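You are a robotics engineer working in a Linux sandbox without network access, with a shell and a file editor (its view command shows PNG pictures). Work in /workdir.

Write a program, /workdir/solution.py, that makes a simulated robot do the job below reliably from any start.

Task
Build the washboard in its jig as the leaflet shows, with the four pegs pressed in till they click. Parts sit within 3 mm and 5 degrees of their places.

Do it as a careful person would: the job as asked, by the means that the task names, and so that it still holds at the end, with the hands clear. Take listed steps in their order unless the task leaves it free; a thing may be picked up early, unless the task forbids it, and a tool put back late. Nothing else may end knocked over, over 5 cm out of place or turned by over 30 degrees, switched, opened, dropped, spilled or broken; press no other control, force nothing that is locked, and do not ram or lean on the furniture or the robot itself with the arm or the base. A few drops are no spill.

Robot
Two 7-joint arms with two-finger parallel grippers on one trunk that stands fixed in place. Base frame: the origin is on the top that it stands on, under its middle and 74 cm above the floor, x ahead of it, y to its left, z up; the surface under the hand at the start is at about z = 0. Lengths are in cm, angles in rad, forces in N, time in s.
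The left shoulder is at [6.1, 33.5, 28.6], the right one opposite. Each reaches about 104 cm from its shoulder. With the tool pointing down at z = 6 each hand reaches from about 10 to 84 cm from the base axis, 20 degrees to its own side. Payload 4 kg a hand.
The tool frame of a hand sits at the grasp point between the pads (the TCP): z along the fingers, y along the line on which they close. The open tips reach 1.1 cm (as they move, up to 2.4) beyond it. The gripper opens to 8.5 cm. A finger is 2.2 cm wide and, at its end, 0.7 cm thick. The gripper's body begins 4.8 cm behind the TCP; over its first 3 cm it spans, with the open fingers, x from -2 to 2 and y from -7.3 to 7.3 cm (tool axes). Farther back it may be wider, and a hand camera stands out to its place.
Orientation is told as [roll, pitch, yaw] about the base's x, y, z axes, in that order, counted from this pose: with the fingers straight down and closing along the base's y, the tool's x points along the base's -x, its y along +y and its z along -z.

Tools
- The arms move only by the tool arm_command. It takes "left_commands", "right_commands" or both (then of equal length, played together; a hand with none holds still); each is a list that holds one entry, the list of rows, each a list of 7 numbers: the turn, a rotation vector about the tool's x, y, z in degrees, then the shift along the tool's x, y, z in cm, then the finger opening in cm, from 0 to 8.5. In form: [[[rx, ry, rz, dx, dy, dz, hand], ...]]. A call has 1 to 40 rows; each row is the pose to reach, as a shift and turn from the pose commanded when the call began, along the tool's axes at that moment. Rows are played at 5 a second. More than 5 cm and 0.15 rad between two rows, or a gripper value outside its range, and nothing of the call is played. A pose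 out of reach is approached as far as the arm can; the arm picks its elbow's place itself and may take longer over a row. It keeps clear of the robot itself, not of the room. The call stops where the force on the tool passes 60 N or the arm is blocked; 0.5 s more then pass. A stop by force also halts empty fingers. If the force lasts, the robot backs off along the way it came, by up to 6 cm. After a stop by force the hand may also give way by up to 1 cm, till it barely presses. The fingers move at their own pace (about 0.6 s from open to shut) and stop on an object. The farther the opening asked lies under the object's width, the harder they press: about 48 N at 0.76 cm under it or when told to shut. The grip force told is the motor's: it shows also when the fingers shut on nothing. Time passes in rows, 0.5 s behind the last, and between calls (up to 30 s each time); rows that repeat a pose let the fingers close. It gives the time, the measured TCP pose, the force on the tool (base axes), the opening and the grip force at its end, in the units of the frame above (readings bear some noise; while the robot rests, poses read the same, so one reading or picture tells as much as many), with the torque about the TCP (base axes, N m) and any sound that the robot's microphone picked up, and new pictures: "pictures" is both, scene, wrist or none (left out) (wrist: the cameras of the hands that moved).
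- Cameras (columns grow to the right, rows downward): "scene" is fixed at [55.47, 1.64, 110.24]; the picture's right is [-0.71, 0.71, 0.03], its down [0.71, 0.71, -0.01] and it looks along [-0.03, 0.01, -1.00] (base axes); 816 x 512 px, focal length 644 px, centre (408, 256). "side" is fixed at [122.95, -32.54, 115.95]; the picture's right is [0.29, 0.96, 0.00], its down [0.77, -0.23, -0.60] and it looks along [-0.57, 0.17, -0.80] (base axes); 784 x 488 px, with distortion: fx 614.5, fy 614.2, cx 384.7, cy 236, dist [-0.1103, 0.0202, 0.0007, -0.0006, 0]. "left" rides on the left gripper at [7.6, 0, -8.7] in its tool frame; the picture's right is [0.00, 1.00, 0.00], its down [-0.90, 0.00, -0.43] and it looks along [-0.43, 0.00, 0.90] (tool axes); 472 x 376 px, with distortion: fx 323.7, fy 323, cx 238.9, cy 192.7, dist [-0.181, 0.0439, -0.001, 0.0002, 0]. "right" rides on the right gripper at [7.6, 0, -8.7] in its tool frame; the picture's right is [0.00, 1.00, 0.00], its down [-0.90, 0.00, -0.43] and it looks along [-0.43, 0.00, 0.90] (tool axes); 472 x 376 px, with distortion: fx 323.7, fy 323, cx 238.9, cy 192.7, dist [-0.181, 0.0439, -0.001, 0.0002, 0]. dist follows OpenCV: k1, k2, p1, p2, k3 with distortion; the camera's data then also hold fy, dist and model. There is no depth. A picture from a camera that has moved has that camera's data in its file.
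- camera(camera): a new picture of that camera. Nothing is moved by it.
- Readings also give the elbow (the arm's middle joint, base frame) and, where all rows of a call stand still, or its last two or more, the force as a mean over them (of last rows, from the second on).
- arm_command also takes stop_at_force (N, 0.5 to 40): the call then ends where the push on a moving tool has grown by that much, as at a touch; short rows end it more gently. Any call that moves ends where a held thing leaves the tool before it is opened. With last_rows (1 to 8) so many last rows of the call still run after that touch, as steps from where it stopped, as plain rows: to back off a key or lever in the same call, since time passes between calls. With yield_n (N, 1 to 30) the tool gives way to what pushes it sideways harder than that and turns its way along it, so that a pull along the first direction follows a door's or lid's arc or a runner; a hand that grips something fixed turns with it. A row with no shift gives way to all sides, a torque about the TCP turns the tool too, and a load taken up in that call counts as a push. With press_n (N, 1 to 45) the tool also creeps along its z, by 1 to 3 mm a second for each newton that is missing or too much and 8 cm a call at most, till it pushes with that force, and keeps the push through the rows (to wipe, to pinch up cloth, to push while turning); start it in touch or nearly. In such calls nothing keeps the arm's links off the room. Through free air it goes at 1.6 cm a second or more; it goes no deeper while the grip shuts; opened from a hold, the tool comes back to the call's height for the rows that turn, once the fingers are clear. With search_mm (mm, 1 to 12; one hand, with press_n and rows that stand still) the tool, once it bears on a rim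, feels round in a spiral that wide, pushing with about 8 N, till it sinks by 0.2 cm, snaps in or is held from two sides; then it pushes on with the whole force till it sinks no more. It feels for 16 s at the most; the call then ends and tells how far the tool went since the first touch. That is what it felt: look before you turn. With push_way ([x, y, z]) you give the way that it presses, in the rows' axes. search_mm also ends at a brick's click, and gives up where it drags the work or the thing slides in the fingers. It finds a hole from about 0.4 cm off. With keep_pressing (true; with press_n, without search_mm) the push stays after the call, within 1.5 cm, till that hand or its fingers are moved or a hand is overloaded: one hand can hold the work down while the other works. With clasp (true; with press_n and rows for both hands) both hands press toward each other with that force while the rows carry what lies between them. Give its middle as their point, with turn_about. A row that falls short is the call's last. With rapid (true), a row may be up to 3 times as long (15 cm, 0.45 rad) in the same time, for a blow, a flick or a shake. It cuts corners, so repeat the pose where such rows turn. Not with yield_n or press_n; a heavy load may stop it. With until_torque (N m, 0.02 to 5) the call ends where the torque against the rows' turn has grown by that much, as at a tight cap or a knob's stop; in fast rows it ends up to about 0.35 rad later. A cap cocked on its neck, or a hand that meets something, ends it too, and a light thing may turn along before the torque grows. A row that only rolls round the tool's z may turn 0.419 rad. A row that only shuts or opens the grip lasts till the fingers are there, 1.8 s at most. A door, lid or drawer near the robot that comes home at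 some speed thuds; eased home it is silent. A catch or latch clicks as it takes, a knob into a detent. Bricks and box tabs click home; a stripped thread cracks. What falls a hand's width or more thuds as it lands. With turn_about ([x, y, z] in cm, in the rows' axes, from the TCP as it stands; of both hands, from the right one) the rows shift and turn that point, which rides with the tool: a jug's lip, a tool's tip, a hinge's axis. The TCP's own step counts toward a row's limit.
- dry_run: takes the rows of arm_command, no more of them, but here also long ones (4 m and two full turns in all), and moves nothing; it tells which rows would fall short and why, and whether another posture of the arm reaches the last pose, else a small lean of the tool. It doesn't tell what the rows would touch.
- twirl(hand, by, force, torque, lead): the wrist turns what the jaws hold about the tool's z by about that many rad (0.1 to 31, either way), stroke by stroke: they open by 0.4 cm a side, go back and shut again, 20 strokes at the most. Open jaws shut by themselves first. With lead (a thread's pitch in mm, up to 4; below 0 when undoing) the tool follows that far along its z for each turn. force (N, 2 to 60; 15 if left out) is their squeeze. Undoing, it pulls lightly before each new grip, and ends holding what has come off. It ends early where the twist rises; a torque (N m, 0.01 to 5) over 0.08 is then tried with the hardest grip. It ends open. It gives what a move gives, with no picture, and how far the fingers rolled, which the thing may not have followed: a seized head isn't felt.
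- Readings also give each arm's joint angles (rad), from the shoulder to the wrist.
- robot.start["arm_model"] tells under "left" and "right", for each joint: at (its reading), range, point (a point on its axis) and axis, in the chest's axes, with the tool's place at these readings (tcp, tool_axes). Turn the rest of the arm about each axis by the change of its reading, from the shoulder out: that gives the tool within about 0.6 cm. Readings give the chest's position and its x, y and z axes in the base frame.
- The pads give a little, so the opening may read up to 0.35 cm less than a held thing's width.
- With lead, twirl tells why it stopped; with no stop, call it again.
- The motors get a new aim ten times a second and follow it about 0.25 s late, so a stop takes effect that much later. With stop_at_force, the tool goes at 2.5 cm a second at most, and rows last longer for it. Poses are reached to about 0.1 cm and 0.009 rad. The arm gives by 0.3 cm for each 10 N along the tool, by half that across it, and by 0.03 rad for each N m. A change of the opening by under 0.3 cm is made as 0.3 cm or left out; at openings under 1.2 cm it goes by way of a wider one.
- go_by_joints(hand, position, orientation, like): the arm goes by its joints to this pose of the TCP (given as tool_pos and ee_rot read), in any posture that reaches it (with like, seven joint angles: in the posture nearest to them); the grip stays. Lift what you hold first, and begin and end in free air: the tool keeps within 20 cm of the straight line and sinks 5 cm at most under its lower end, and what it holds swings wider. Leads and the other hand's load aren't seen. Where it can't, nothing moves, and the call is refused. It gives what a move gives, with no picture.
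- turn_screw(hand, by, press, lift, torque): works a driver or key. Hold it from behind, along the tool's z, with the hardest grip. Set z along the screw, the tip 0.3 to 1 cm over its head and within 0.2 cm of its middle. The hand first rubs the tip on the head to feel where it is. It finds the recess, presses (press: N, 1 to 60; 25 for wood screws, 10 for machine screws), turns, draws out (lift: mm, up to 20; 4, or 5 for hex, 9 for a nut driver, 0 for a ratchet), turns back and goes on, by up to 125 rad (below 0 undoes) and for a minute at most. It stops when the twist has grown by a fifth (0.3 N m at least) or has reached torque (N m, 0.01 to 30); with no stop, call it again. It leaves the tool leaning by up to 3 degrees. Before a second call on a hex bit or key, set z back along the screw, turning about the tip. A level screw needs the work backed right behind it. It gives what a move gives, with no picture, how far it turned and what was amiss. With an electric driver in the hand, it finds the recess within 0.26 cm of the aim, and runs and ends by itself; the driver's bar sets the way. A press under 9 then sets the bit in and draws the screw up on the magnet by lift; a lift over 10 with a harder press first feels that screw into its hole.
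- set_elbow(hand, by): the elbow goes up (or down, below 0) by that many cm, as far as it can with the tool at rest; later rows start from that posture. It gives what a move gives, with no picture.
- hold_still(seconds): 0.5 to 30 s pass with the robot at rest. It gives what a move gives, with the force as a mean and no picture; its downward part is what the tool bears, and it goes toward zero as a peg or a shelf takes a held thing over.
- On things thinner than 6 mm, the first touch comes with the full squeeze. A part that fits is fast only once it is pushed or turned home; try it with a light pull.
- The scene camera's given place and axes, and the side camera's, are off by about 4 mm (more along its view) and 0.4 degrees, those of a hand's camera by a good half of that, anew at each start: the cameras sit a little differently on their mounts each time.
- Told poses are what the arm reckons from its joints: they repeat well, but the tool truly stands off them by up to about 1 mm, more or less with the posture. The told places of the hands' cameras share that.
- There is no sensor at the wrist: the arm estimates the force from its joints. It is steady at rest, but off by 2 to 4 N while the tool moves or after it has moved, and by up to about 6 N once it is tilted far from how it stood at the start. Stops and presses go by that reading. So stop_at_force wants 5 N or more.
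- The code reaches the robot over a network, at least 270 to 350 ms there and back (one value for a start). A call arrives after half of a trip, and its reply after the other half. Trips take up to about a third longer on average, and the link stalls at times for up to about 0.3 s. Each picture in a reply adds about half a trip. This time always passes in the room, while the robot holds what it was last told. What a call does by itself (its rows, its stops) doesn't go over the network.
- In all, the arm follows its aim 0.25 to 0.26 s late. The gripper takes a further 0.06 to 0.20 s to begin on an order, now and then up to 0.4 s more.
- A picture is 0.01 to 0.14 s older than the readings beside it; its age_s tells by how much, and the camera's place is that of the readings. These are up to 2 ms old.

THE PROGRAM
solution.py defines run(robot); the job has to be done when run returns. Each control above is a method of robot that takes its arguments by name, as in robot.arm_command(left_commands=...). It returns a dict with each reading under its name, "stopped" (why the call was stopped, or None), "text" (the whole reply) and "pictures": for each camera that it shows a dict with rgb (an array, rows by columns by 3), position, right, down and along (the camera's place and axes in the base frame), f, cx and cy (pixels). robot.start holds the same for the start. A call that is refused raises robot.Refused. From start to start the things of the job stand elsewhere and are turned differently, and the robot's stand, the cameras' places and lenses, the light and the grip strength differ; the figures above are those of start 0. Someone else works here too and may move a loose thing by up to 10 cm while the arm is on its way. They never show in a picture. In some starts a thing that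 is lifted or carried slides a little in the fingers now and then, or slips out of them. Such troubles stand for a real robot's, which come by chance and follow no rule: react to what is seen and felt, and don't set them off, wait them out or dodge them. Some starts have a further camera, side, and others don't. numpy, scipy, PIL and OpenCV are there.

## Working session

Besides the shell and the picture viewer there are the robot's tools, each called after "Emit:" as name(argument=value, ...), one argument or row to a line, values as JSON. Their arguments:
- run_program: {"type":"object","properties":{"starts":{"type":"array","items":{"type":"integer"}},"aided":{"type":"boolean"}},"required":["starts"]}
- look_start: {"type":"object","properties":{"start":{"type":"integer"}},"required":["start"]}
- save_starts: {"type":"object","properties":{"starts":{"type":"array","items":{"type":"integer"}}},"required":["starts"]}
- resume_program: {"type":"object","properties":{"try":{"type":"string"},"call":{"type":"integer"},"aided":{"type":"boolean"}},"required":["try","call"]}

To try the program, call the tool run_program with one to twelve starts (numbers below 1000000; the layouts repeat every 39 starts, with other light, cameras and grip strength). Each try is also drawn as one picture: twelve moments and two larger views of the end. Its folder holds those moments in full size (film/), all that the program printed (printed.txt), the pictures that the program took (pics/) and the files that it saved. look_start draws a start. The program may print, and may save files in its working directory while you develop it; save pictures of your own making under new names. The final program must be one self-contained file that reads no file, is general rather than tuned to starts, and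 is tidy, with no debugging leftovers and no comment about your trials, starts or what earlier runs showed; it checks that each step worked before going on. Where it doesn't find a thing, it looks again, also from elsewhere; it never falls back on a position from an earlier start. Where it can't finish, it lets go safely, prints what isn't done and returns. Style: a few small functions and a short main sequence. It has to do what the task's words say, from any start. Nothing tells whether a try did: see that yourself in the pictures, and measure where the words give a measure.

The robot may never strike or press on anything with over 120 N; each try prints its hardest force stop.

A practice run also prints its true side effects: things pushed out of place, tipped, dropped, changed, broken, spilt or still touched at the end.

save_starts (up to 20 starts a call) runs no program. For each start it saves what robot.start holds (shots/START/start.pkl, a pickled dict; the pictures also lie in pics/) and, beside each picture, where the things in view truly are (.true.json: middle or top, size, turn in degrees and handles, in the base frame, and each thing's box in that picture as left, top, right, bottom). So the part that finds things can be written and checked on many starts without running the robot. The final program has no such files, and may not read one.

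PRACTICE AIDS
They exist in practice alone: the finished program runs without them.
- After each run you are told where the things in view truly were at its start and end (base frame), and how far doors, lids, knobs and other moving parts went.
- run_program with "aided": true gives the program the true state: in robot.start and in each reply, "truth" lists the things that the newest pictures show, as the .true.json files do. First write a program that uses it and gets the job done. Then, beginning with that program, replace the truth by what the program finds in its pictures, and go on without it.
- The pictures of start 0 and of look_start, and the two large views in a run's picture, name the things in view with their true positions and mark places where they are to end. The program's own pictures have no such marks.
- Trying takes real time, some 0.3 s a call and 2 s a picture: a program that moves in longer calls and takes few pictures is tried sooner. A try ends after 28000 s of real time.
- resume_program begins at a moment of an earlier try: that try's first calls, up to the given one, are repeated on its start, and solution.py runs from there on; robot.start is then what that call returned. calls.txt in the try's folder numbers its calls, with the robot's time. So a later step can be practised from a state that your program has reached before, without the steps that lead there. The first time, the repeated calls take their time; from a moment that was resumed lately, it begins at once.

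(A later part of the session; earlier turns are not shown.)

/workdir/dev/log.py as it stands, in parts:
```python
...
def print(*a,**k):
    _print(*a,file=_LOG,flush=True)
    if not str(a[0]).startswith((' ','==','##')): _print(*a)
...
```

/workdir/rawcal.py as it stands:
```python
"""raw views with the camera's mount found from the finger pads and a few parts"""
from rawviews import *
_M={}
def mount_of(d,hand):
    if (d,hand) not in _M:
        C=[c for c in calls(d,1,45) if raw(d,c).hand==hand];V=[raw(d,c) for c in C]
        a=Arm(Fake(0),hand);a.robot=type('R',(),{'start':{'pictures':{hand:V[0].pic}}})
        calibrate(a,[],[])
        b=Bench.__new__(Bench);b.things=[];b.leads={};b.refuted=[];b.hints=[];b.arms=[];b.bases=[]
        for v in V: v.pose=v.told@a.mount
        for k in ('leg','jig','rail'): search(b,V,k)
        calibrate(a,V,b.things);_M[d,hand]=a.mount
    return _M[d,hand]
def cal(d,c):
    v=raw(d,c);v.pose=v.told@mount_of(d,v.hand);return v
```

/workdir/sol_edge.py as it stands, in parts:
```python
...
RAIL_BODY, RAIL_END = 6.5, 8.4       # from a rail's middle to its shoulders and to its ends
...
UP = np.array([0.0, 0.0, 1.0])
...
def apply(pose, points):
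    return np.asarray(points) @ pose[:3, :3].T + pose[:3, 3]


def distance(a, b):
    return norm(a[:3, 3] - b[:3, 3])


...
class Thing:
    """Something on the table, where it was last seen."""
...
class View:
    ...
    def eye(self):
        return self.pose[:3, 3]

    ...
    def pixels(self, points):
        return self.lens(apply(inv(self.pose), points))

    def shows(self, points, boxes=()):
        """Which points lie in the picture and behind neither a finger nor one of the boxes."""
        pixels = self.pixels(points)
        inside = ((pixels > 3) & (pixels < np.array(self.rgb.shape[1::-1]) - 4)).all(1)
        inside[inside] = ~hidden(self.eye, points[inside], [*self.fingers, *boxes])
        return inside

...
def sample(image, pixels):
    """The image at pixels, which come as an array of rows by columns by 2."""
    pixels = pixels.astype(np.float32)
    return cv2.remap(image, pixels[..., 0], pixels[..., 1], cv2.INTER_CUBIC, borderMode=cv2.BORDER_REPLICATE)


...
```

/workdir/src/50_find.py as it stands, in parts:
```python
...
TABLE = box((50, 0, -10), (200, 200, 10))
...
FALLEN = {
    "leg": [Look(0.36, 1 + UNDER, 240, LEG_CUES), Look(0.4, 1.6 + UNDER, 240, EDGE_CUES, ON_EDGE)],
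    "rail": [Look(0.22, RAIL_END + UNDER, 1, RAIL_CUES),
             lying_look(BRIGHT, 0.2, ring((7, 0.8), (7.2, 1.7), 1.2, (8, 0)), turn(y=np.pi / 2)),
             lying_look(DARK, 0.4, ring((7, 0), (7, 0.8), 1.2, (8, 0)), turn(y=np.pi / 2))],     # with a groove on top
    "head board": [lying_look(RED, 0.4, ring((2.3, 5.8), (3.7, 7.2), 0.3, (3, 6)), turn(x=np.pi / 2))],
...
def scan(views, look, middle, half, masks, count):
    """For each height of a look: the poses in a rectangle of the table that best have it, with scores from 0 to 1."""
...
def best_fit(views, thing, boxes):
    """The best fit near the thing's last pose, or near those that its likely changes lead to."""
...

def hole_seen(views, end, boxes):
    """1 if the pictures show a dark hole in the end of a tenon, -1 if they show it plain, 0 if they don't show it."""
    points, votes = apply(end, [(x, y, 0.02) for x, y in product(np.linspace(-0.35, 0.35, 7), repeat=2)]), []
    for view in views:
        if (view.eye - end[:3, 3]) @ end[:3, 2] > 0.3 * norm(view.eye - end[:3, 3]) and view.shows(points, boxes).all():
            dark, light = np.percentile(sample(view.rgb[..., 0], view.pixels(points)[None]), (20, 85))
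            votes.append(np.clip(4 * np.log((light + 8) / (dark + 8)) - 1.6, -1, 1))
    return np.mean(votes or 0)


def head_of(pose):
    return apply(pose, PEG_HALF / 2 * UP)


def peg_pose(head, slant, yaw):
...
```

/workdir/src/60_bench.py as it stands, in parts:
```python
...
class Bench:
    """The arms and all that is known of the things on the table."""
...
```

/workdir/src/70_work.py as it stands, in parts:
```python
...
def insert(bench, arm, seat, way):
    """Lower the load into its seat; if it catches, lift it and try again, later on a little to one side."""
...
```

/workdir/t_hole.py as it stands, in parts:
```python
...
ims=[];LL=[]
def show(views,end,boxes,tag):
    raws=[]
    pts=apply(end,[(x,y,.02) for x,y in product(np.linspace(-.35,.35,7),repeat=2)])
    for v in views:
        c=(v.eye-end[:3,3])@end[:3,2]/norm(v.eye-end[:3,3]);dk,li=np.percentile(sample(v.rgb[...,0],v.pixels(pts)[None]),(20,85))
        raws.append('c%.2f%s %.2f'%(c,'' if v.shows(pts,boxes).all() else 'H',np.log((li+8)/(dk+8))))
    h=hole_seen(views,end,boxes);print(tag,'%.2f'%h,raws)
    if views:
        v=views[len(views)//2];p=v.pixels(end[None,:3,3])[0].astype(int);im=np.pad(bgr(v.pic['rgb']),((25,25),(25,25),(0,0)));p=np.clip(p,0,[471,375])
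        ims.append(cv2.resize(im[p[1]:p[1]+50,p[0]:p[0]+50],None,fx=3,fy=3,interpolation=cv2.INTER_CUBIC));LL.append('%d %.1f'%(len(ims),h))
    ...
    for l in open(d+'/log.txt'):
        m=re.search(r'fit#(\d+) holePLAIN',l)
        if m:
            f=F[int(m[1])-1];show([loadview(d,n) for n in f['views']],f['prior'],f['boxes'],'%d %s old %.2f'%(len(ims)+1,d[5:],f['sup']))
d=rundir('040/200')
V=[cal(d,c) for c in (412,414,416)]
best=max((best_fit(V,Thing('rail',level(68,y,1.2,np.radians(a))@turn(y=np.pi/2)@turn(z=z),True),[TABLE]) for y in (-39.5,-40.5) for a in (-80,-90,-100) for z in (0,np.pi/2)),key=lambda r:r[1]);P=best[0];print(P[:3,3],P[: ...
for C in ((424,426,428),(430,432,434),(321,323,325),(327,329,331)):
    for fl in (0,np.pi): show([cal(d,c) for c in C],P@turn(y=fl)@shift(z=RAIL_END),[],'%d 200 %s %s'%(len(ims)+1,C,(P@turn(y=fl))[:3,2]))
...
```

View /workdir/v/a.png

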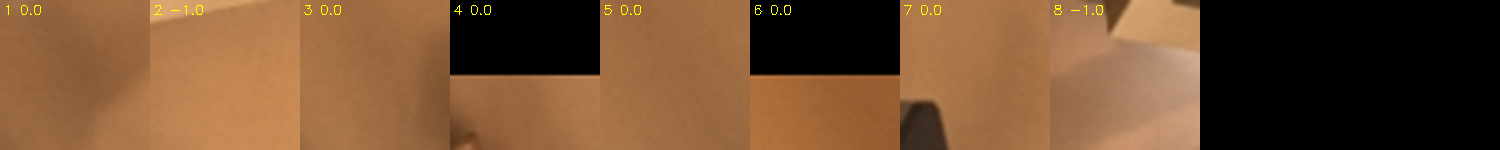

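```bash
cd /workdir && grep -h -B3 WAYUP runs/03*_start*/log.txt | grep "fit#" | head -3 | cut -c1-150; grep -l WAYUP runs/*/log.txt | tr '\n' ' '; python - <<'E'
s=open('/workdir/t_hole.py').read()
s=s.replace("holePLAIN","hole ?PLAIN")
a=s.index("best=max(");b=s.index("for C in ((424")
s=s[:a]+'''b=Bench.__new__(Bench);b.things=[];b.leads={'rail':[np.array([68,-42,1.])]};b.refuted=[];b.hints=[];b.arms=[];b.bases=[]
V+=[cal(d,c) for c in (430,432,434,306,308,310)]
G=[(0,Thing('rail',p,True),s/.36) for look in FALLEN['rail'][1:] for p,s in scan(V,look,(68,-42),(10,10),[],3)]
P,u=max((best_fit(V[:6],t,[TABLE]) for _,t,_ in sorted(G,key=lambda g:-g[2])[:4]),key=lambda r:r[1]);print(P[:3,3],P[:3,2],u)
'''+s[b:]
open('/workdir/t_hole.py','w').write(s)
E
OMP_NUM_THREADS=1 python t_hole.py; cat v/pegre.txt
```

```text
    fit#30 hole PLAIN views [48, 49, 50] sup 0.23 -> [51.13 -20.43 2.15 | 68.7 -69.6 -70.0] delta [-0.01 0.19 0.02 | 0.0 -0.0 0.0]
    fit#35 rail BEST views [55, 56, 57] sup 0.94 -> [57.67 -2.86 9.19 | 0.2 0.1 -150.2] delta [-0.02 -0.04 0.00 | 0.2 -0.0 0.3]
    fit#50 hole PLAIN views [74, 75, 76] sup 0.00 -> [38.50 -31.74 1.99 | 75.3 -66.4 73.1] delta [-0.00 -0.00 0.00 | -0.0 -0.0 0.0]
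runs/028_start42/log.txt runs/028_start56/log.txt runs/029_start15/log.txt runs/029_start18/log.txt runs/029_start2/log.txt runs/030_start104/log.txt runs/031_start110/log.txt runs/031_start114/log.txt runs/033_start158/log.txt 1 028_start42 old 0.78 -0.39 ['c0.75 0.31', 'c0.69 0.27', 'c0.61 0.33']
2 028_start42 old 0.00 -0.90 ['c0.43 0.18', 'c0.26 0.24', 'c0.08 0.09']
3 029_start15 old 0.39 -0.97 ['c0.48 0.16', 'c0.33 0.15', 'c0.16 0.13']
4 029_start15 old 0.00 0.81 ['c0.72 0.54', 'c0.74 0.62', 'c0.69 0.66']
5 029_start18 old 0.00 -0.94 ['c0.42 0.17', 'c0.42 0.18', 'c0.40 0.12']
6 029_start18 old 0.36 -0.84 ['c0.04 0.22', 'c0.23H 0.02', 'c0.41 0.19']
7 030_start104 old 0.00 -0.91 ['c0.38 0.19', 'c0.41 0.18', 'c0.40 0.10']
8 030_start104 old 0.23 -1.00 ['c0.76 0.08', 'c0.65 0.09', 'c0.48 0.10']
9 031_start110 old 0.39 -0.79 ['c0.13 0.17', 'c0.28 0.22', 'c0.41 0.20']
10 031_start110 old 0.00 0.73 ['c0.53H 0.88', 'c0.67H 0.54', 'c0.75 0.58']
11 031_start110 old 0.53 0.34 ['c0.57H 0.94', 'c0.68H 0.45', 'c0.75 0.48']
12 031_start110 old 0.30 -0.15 ['c0.12 0.19', 'c0.27 0.27', 'c0.40 0.36']
13 031_start114 old 0.00 0.00 ['c0.25H 0.45', 'c0.41H 0.36', 'c0.54H 1.06']
14 031_start114 old 0.00 0.00 ['c-0.14H 0.14', 'c-0.15H 0.15', 'c-0.15H 0.22']
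15 031_start114 old 0.12 0.00 ['c0.26H 0.32', 'c0.42H 0.28', 'c0.55H 0.30']
16 031_start114 old 0.00 0.00 ['c-0.00H 0.12', 'c-0.09H 0.05', 'c-0.18H 0.14']
[ 72.84 -41.32   1.09] [-0.75  0.66 -0.  ] 0.4495670520907417
17 200 (424, 426, 428) [-0.75  0.66 -0.  ] -1.00 ['c0.78 0.08', 'c0.72 0.10', 'c0.60 0.06']
18 200 (424, 426, 428) [ 0.75 -0.66  0.  ] 0.00 ['c-0.94H 0.85', 'c-0.92 0.05', 'c-0.89 0.14']
19 200 (430, 432, 434) [-0.75  0.66 -0.  ] 0.00 ['c0.25H 0.31', 'c0.16H 0.08', 'c0.07 0.15']
20 200 (430, 432, 434) [ 0.75 -0.66  0.  ] 0.00 ['c-0.76 0.06', 'c-0.71 0.04', 'c-0.65 0.24']
21 200 (321, 323, 325) [-0.75  0.66 -0.  ] 0.00 ['c-0.09H 0.48', 'c-0.22H 0.04', 'c-0.29H 0.00']
22 200 (321, 323, 325) [ 0.75 -0.66  0.  ] 0.00 ['c-0.81 0.07', 'c-0.76 0.07', 'c-0.66 0.03']
23 200 (327, 329, 331) [-0.75  0.66 -0.  ] -0.33 ['c0.72 0.91', 'c0.78 0.09', 'c0.79 0.05']
24 200 (327, 329, 331) [ 0.75 -0.66  0.  ] 0.00 ['c-0.90 0.14', 'c-0.92 0.28', 'c-0.93 0.33']
```

View /workdir/v/a.png

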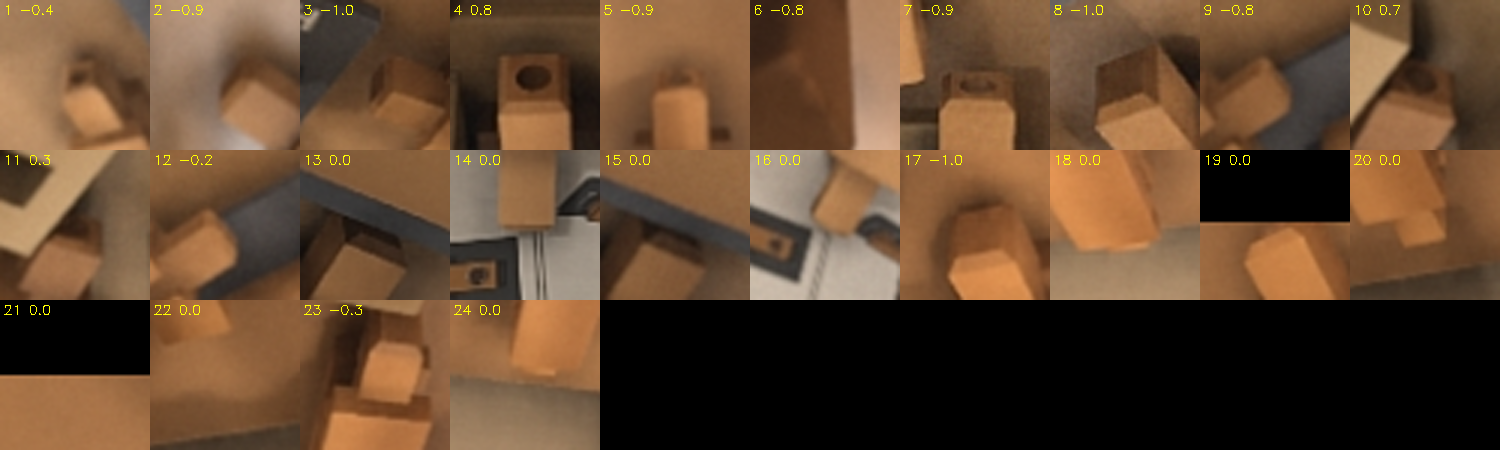

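```bash
cd /workdir && python - <<'E'
import sys,re;sys.path.insert(0,'/workdir')
s=open('src/50_find.py').read()
a=s.index('def hole_seen');b=s.index('def head_of')
s=s[:a]+'''def hole_seen(views, end, boxes):
    """Above 0 if the pictures show a hole in the end of a tenon, below 0 if they show it plain, else 0."""
    spots = np.array([(x, y, 0.02) for x, y in product(np.linspace(-0.3, 0.3, 13), repeat=2)])
    crosses, votes = apply(end, spots[:, None] + 0.46 * np.r_[[0 * UP], np.eye(2, 3), -np.eye(2, 3)]), []
    for view in views:
        squareness = (view.eye - end[:3, 3]) @ end[:3, 2] / norm(view.eye - end[:3, 3])
        if squareness > 0.3 and view.shows(apply(end, spots), boxes).mean() > 0.7:
            shades = np.log(sample(cv2.GaussianBlur(view.rgb[..., 0], (0, 0), 0.8), view.pixels(crosses)) + 8)
            darker = (shades[:, 1:] - shades[:, :1]).min(1).max()
            votes.append(squareness * np.clip(darker / 0.06 - 1, -1, 1))
    return np.mean(votes or 0)


'''+s[b:]
open('src/50_find.py','w').write(s)
s=open('t_hole.py').read()
s=s.replace("np.log((li+8)/(dk+8))))","dd(v,end)))").replace("def show(","""def dd(view,end):
    spots = np.array([(x, y, 0.02) for x, y in product(np.linspace(-0.3, 0.3, 13), repeat=2)])
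    crosses = apply(end, spots[:, None] + 0.46 * np.r_[[0 * UP], np.eye(2, 3), -np.eye(2, 3)])
    shades = np.log(sample(cv2.GaussianBlur(view.rgb[..., 0], (0, 0), 0.8), view.pixels(crosses)) + 8)
    return (shades[:, 1:] - shades[:, :1]).min(1).max()
def show(""").replace("f['prior'],f['boxes'],","f['prior'],[b for b in f['boxes'] if abs(b[1][2]-RAIL_END+.05)>.01 and abs(b[1][2]-RAIL_BODY)>.01 or distance(b[0],f['prior'])>8.6],")
open('t_hole.py','w').write(s)
E
OMP_NUM_THREADS=1 python t_hole.py; cat v/pegre.txt; grep -c WAYUP runs/039*/log.txt runs/03[01]*/log.txt | grep -v ":0"
```

```text
1 028_start42 old 0.78 0.68 ['c0.75 0.34', 'c0.69 0.19', 'c0.61 0.42']
2 028_start42 old 0.00 -0.15 ['c0.43 0.04', 'c0.26 0.07', 'c0.08 0.02']
3 029_start15 old 0.39 0.35 ['c0.48 0.13', 'c0.33 0.10', 'c0.16 -0.02']
4 029_start15 old 0.00 0.72 ['c0.72 0.53', 'c0.74 0.65', 'c0.69 0.75']
5 029_start18 old 0.00 0.38 ['c0.42 0.18', 'c0.42 0.11', 'c0.40 0.13']
6 029_start18 old 0.36 -0.37 ['c0.04 -0.01', 'c0.23H -0.01', 'c0.41 0.00']
7 030_start104 old 0.00 0.37 ['c0.38 0.12', 'c0.41 0.12', 'c0.40 0.13']
8 030_start104 old 0.23 0.05 ['c0.76 0.04', 'c0.65 0.10', 'c0.48 0.05']
9 031_start110 old 0.39 -0.41 ['c0.13 -0.05', 'c0.28 -0.16', 'c0.41 -0.13']
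10 031_start110 old 0.00 0.71 ['c0.53H 0.36', 'c0.67H 0.21', 'c0.75 0.31']
11 031_start110 old 0.53 0.36 ['c0.57H 0.60', 'c0.68H 0.36', 'c0.75 0.06']
12 031_start110 old 0.30 -0.40 ['c0.12 -0.15', 'c0.27 -0.04', 'c0.40 -0.07']
13 031_start114 old 0.00 0.00 ['c0.25H 0.09', 'c0.41H 0.14', 'c0.54H 0.15']
14 031_start114 old 0.00 0.00 ['c-0.14H 0.03', 'c-0.15H -0.04', 'c-0.15H -0.06']
15 031_start114 old 0.12 0.00 ['c0.26H 0.12', 'c0.42H 0.16', 'c0.55H -0.07']
16 031_start114 old 0.00 0.00 ['c-0.00H -0.01', 'c-0.09H -0.00', 'c-0.18H -0.03']
[ 72.84 -41.32   1.09] [-0.75  0.66 -0.  ] 0.4495670520907417
17 200 (424, 426, 428) [-0.75  0.66 -0.  ] -0.70 ['c0.78 -0.03', 'c0.72 -0.04', 'c0.60 -0.02']
18 200 (424, 426, 428) [ 0.75 -0.66  0.  ] 0.00 ['c-0.94H -0.12', 'c-0.92 0.00', 'c-0.89 -0.02']
19 200 (430, 432, 434) [-0.75  0.66 -0.  ] 0.00 ['c0.25H -0.05', 'c0.16H -0.00', 'c0.07 -0.04']
20 200 (430, 432, 434) [ 0.75 -0.66  0.  ] 0.00 ['c-0.76 -0.07', 'c-0.71 -0.07', 'c-0.65 -0.06']
21 200 (321, 323, 325) [-0.75  0.66 -0.  ] 0.00 ['c-0.09H 0.00', 'c-0.22H 0.01', 'c-0.29H 0.00']
22 200 (321, 323, 325) [ 0.75 -0.66  0.  ] 0.00 ['c-0.81 -0.03', 'c-0.76 -0.06', 'c-0.66 -0.03']
23 200 (327, 329, 331) [-0.75  0.66 -0.  ] -0.76 ['c0.72 -0.28', 'c0.78 -0.04', 'c0.79 -0.07']
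24 200 (327, 329, 331) [ 0.75 -0.66  0.  ] 0.00 ['c-0.90 -0.08', 'c-0.92 -0.02', 'c-0.93 0.00']
runs/030_start104/log.txt:2
runs/031_start110/log.txt:4
runs/031_start114/log.txt:3
```

```bash
cd /workdir && cat v/pegre.txt; ps aux | grep python | head; wc -l src/*; cat src/80_pegs.py src/90_main.py
```

```text
agent    18308  0.0  0.0   4320  2660 ?        S    07:54   0:00 grep python
  149 src/10_geometry.py
  207 src/20_shapes.py
  190 src/30_camera.py
  247 src/40_arm.py
  249 src/50_find.py
  272 src/60_bench.py
  472 src/70_work.py
   41 src/80_pegs.py
  131 src/90_main.py
 1958 total
# ---------------------------------------------------------------- pegs


def start_peg(bench, seat):
    """Put a peg so far into the hole that it stays there; gives the peg."""
    arm = bring(bench, seat)
    peg, arm.load.built = arm.load, True
    release(arm)
    return peg


def above_peg(bench, peg):
    """The arm that is easiest with its shut fingers just over the peg, and its pose there."""
    poses = frame(peg.pose[:3, 3] + (PEG_HALF + tip_reach(0) + 0.8) * UP) @ np.array(AROUND) @ DOWN
    costs = {(arm, k): distance(arm.aim, pose) / 100 + angle_between(arm.aim, pose) / 10 - min(room, 0.5)
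             for arm in bench.arms for k, (pose, room) in enumerate(zip(poses, arm.posture(poses)[3]))}
    arm, k = min(costs, key=costs.get)
    return arm, poses[k]


def press(bench, peg, hole):
    """Press the peg with the shut fingers, harder and harder, till it clicks."""
    arm, above = above_peg(bench, peg)
    home = hole.pose[2, 3] + PEG_HALF + tip_reach(0) - 0.04
    arm.opening = 0
    bench.travel(arm, arm.raised(above, 2))
    arm.settle(above, np.array([tip_reach(0) * UP]))
    if arm.feel(shift(z=home - 0.7 - above[2, 3]) @ arm.aim, 6):
        raise Stuck("there is no peg in the hole", peg)
    for force in (20, 32, 45):
        arm.play([arm.aim] * 10, press_n=force)
        clicked = "snap" in str(arm.reply.get("heard"))
        if clicked:
            break
    peg.pressed = abs(arm.pose[2, 3] - home) < (0.4 if clicked else 0.15)
    peg.pose = hole.pose @ shift(z=0.1)
    arm.go(shift(z=2) @ above)
    if not peg.pressed:
        raise Stuck("the peg does not go home", peg)


# ---------------------------------------------------------------- the job

ATTEMPTS = 8                                       # at one step of the leaflet


def in_jig(jig):
    return Seat("leg", [jig], lambda: jig.pose @ shift(z=JIG_TOP + 1), [np.eye(4)], 1.2, (-15, 15))


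def in_mortise(leg, x):
    return Seat("rail", [leg], lambda: leg.pose @ shift(x, z=1 + RAIL_BODY), EITHER_WAY, RAIL_END - RAIL_BODY)


def lined_up(things, spots, z):
    """The level pose, z higher than the things, whose x axis best has them at these spots."""
    places = np.array([thing.pose[:3, 3] for thing in things])
    along = (spots - np.mean(spots)) @ places
    return level(*places.mean(0) + z * UP, np.arctan2(along[1], along[0])) @ shift(-np.mean(spots))


def in_grooves(kind, rails):
    spots = np.array([-0.5, 0.5]) * distance(rails[0].pose, rails[1].pose)
    height = BOARD_HALF_HEIGHT - RAIL_BODY
    return Seat(kind, rails, lambda: lined_up(rails, spots, height), EITHER_WAY, RAIL_BODY + RAIL_END, spots)


def on_tenons(holes):
    """The leg sticks just short of the rails' shoulders while it is held, and settles once it is let go."""
    depth = RAIL_END - RAIL_BODY
    return Seat("leg", holes, lambda: lined_up(holes, MORTISES, 1 - depth), [shift(z=0.4)], depth, MORTISES)


def in_hole(hole, depth=0.5):
    """A peg that is only started."""
    return Seat("peg", [hole], lambda: hole.pose @ shift(z=PEG_HALF - depth), AROUND, depth)


def build(bench):
    """Do those steps of the leaflet that are still to do."""
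    def fill(seat, step=put_in):
        return built_in(bench, seat) or step(bench, seat)

    if bench.missing("jig"):
        raise Stuck("the jig is not to be found")
    leg = fill(in_jig(*bench.all("jig")))
    rails = [fill(in_mortise(leg, x)) for x in MORTISES]
    fill(in_grooves("head board", rails[:2]))
    fill(in_grooves("ribbed panel", rails[2:]))
    holes = [Thing("hole", rail.pose @ shift(z=RAIL_END)) for rail in rails]
    fill(on_tenons(holes))
    if not bench.all("peg"):
        survey(bench)
    for hole in holes:
        peg = fill(in_hole(hole), start_peg)
        if not peg.pressed:
            press(bench, peg, hole)


def attempt(step, bench, *more):
    """Run a step; if it does not work out, say why and give False."""
    try:
        step(bench, *more)
        return True
    except (Stuck, bench.robot.Refused) as trouble:
        print(trouble)
        if isinstance(trouble, Stuck) and trouble.astray:
            bench.forget(trouble.astray)
        return False


def put_back(bench, arm):
    """Put the load back where it was taken."""
    part = arm.load
    if part.fallen or part.kind == "leg":
        set_down(bench, arm, part.source)
    else:
        insert(bench, arm, Seat(part.kind, [], lambda: part.source, [], 2.4), np.eye(4))
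        release(arm)


def let_go(bench, arm):
    """Lower the load till something bears it, and let it go."""
    part = arm.load
    arm.feel(shift(z=-box_points(part.boxes())[:, 2].min()) @ arm.aim, 6, step=0.3)
    part.fallen = True
    release(arm)


def withdraw(bench, arm):
    """Raise the empty hand and bring it to rest."""
    if arm.opening == 0:
        arm.set_opening(min(arm.gap + SPARE, OPEN))
    arm.rise_to(32)
    if not attempt(Bench.rest, bench, arm):
        arm.rise_to(44)
        arm.go_by_joints(bench.lookout(arm, 0))


def back_off(bench):
    """Put back what a hand holds, and bring both arms to rest."""
    for arm in bench.arms:
        for step in (put_back, let_go):
            if arm.load:
                attempt(step, bench, arm)
    for arm in bench.arms:
        if distance(arm.aim, bench.lookout(arm, 0)) > 1:
            attempt(withdraw, bench, arm)


def still_to_do(bench):
    done = [thing.kind for thing in bench.things if thing.built and (thing.kind != "peg" or thing.pressed)]
    left = {kind: COUNTS.get(kind, 1) - done.count(kind) for kind in ("leg", "rail", *BOARDS, "peg")}
    return ", ".join(f"{count} x {kind}" for kind, count in left.items() if count)


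def finish(bench):
    """Build, and after each trouble look the table over and go on, as long as that leads somewhere."""
    failures = Counter()
    while failures[still_to_do(bench)] < ATTEMPTS:
        back_off(bench)
        if attempt(survey, bench) and attempt(build, bench):
            break
        failures[still_to_do(bench)] += 1
    back_off(bench)
    print(f"not in place: {still_to_do(bench)}" if still_to_do(bench) else "the washboard is built")


def run(robot):
    bench = Bench(robot)
    attempt(Bench.wake, bench)
    finish(bench)
```

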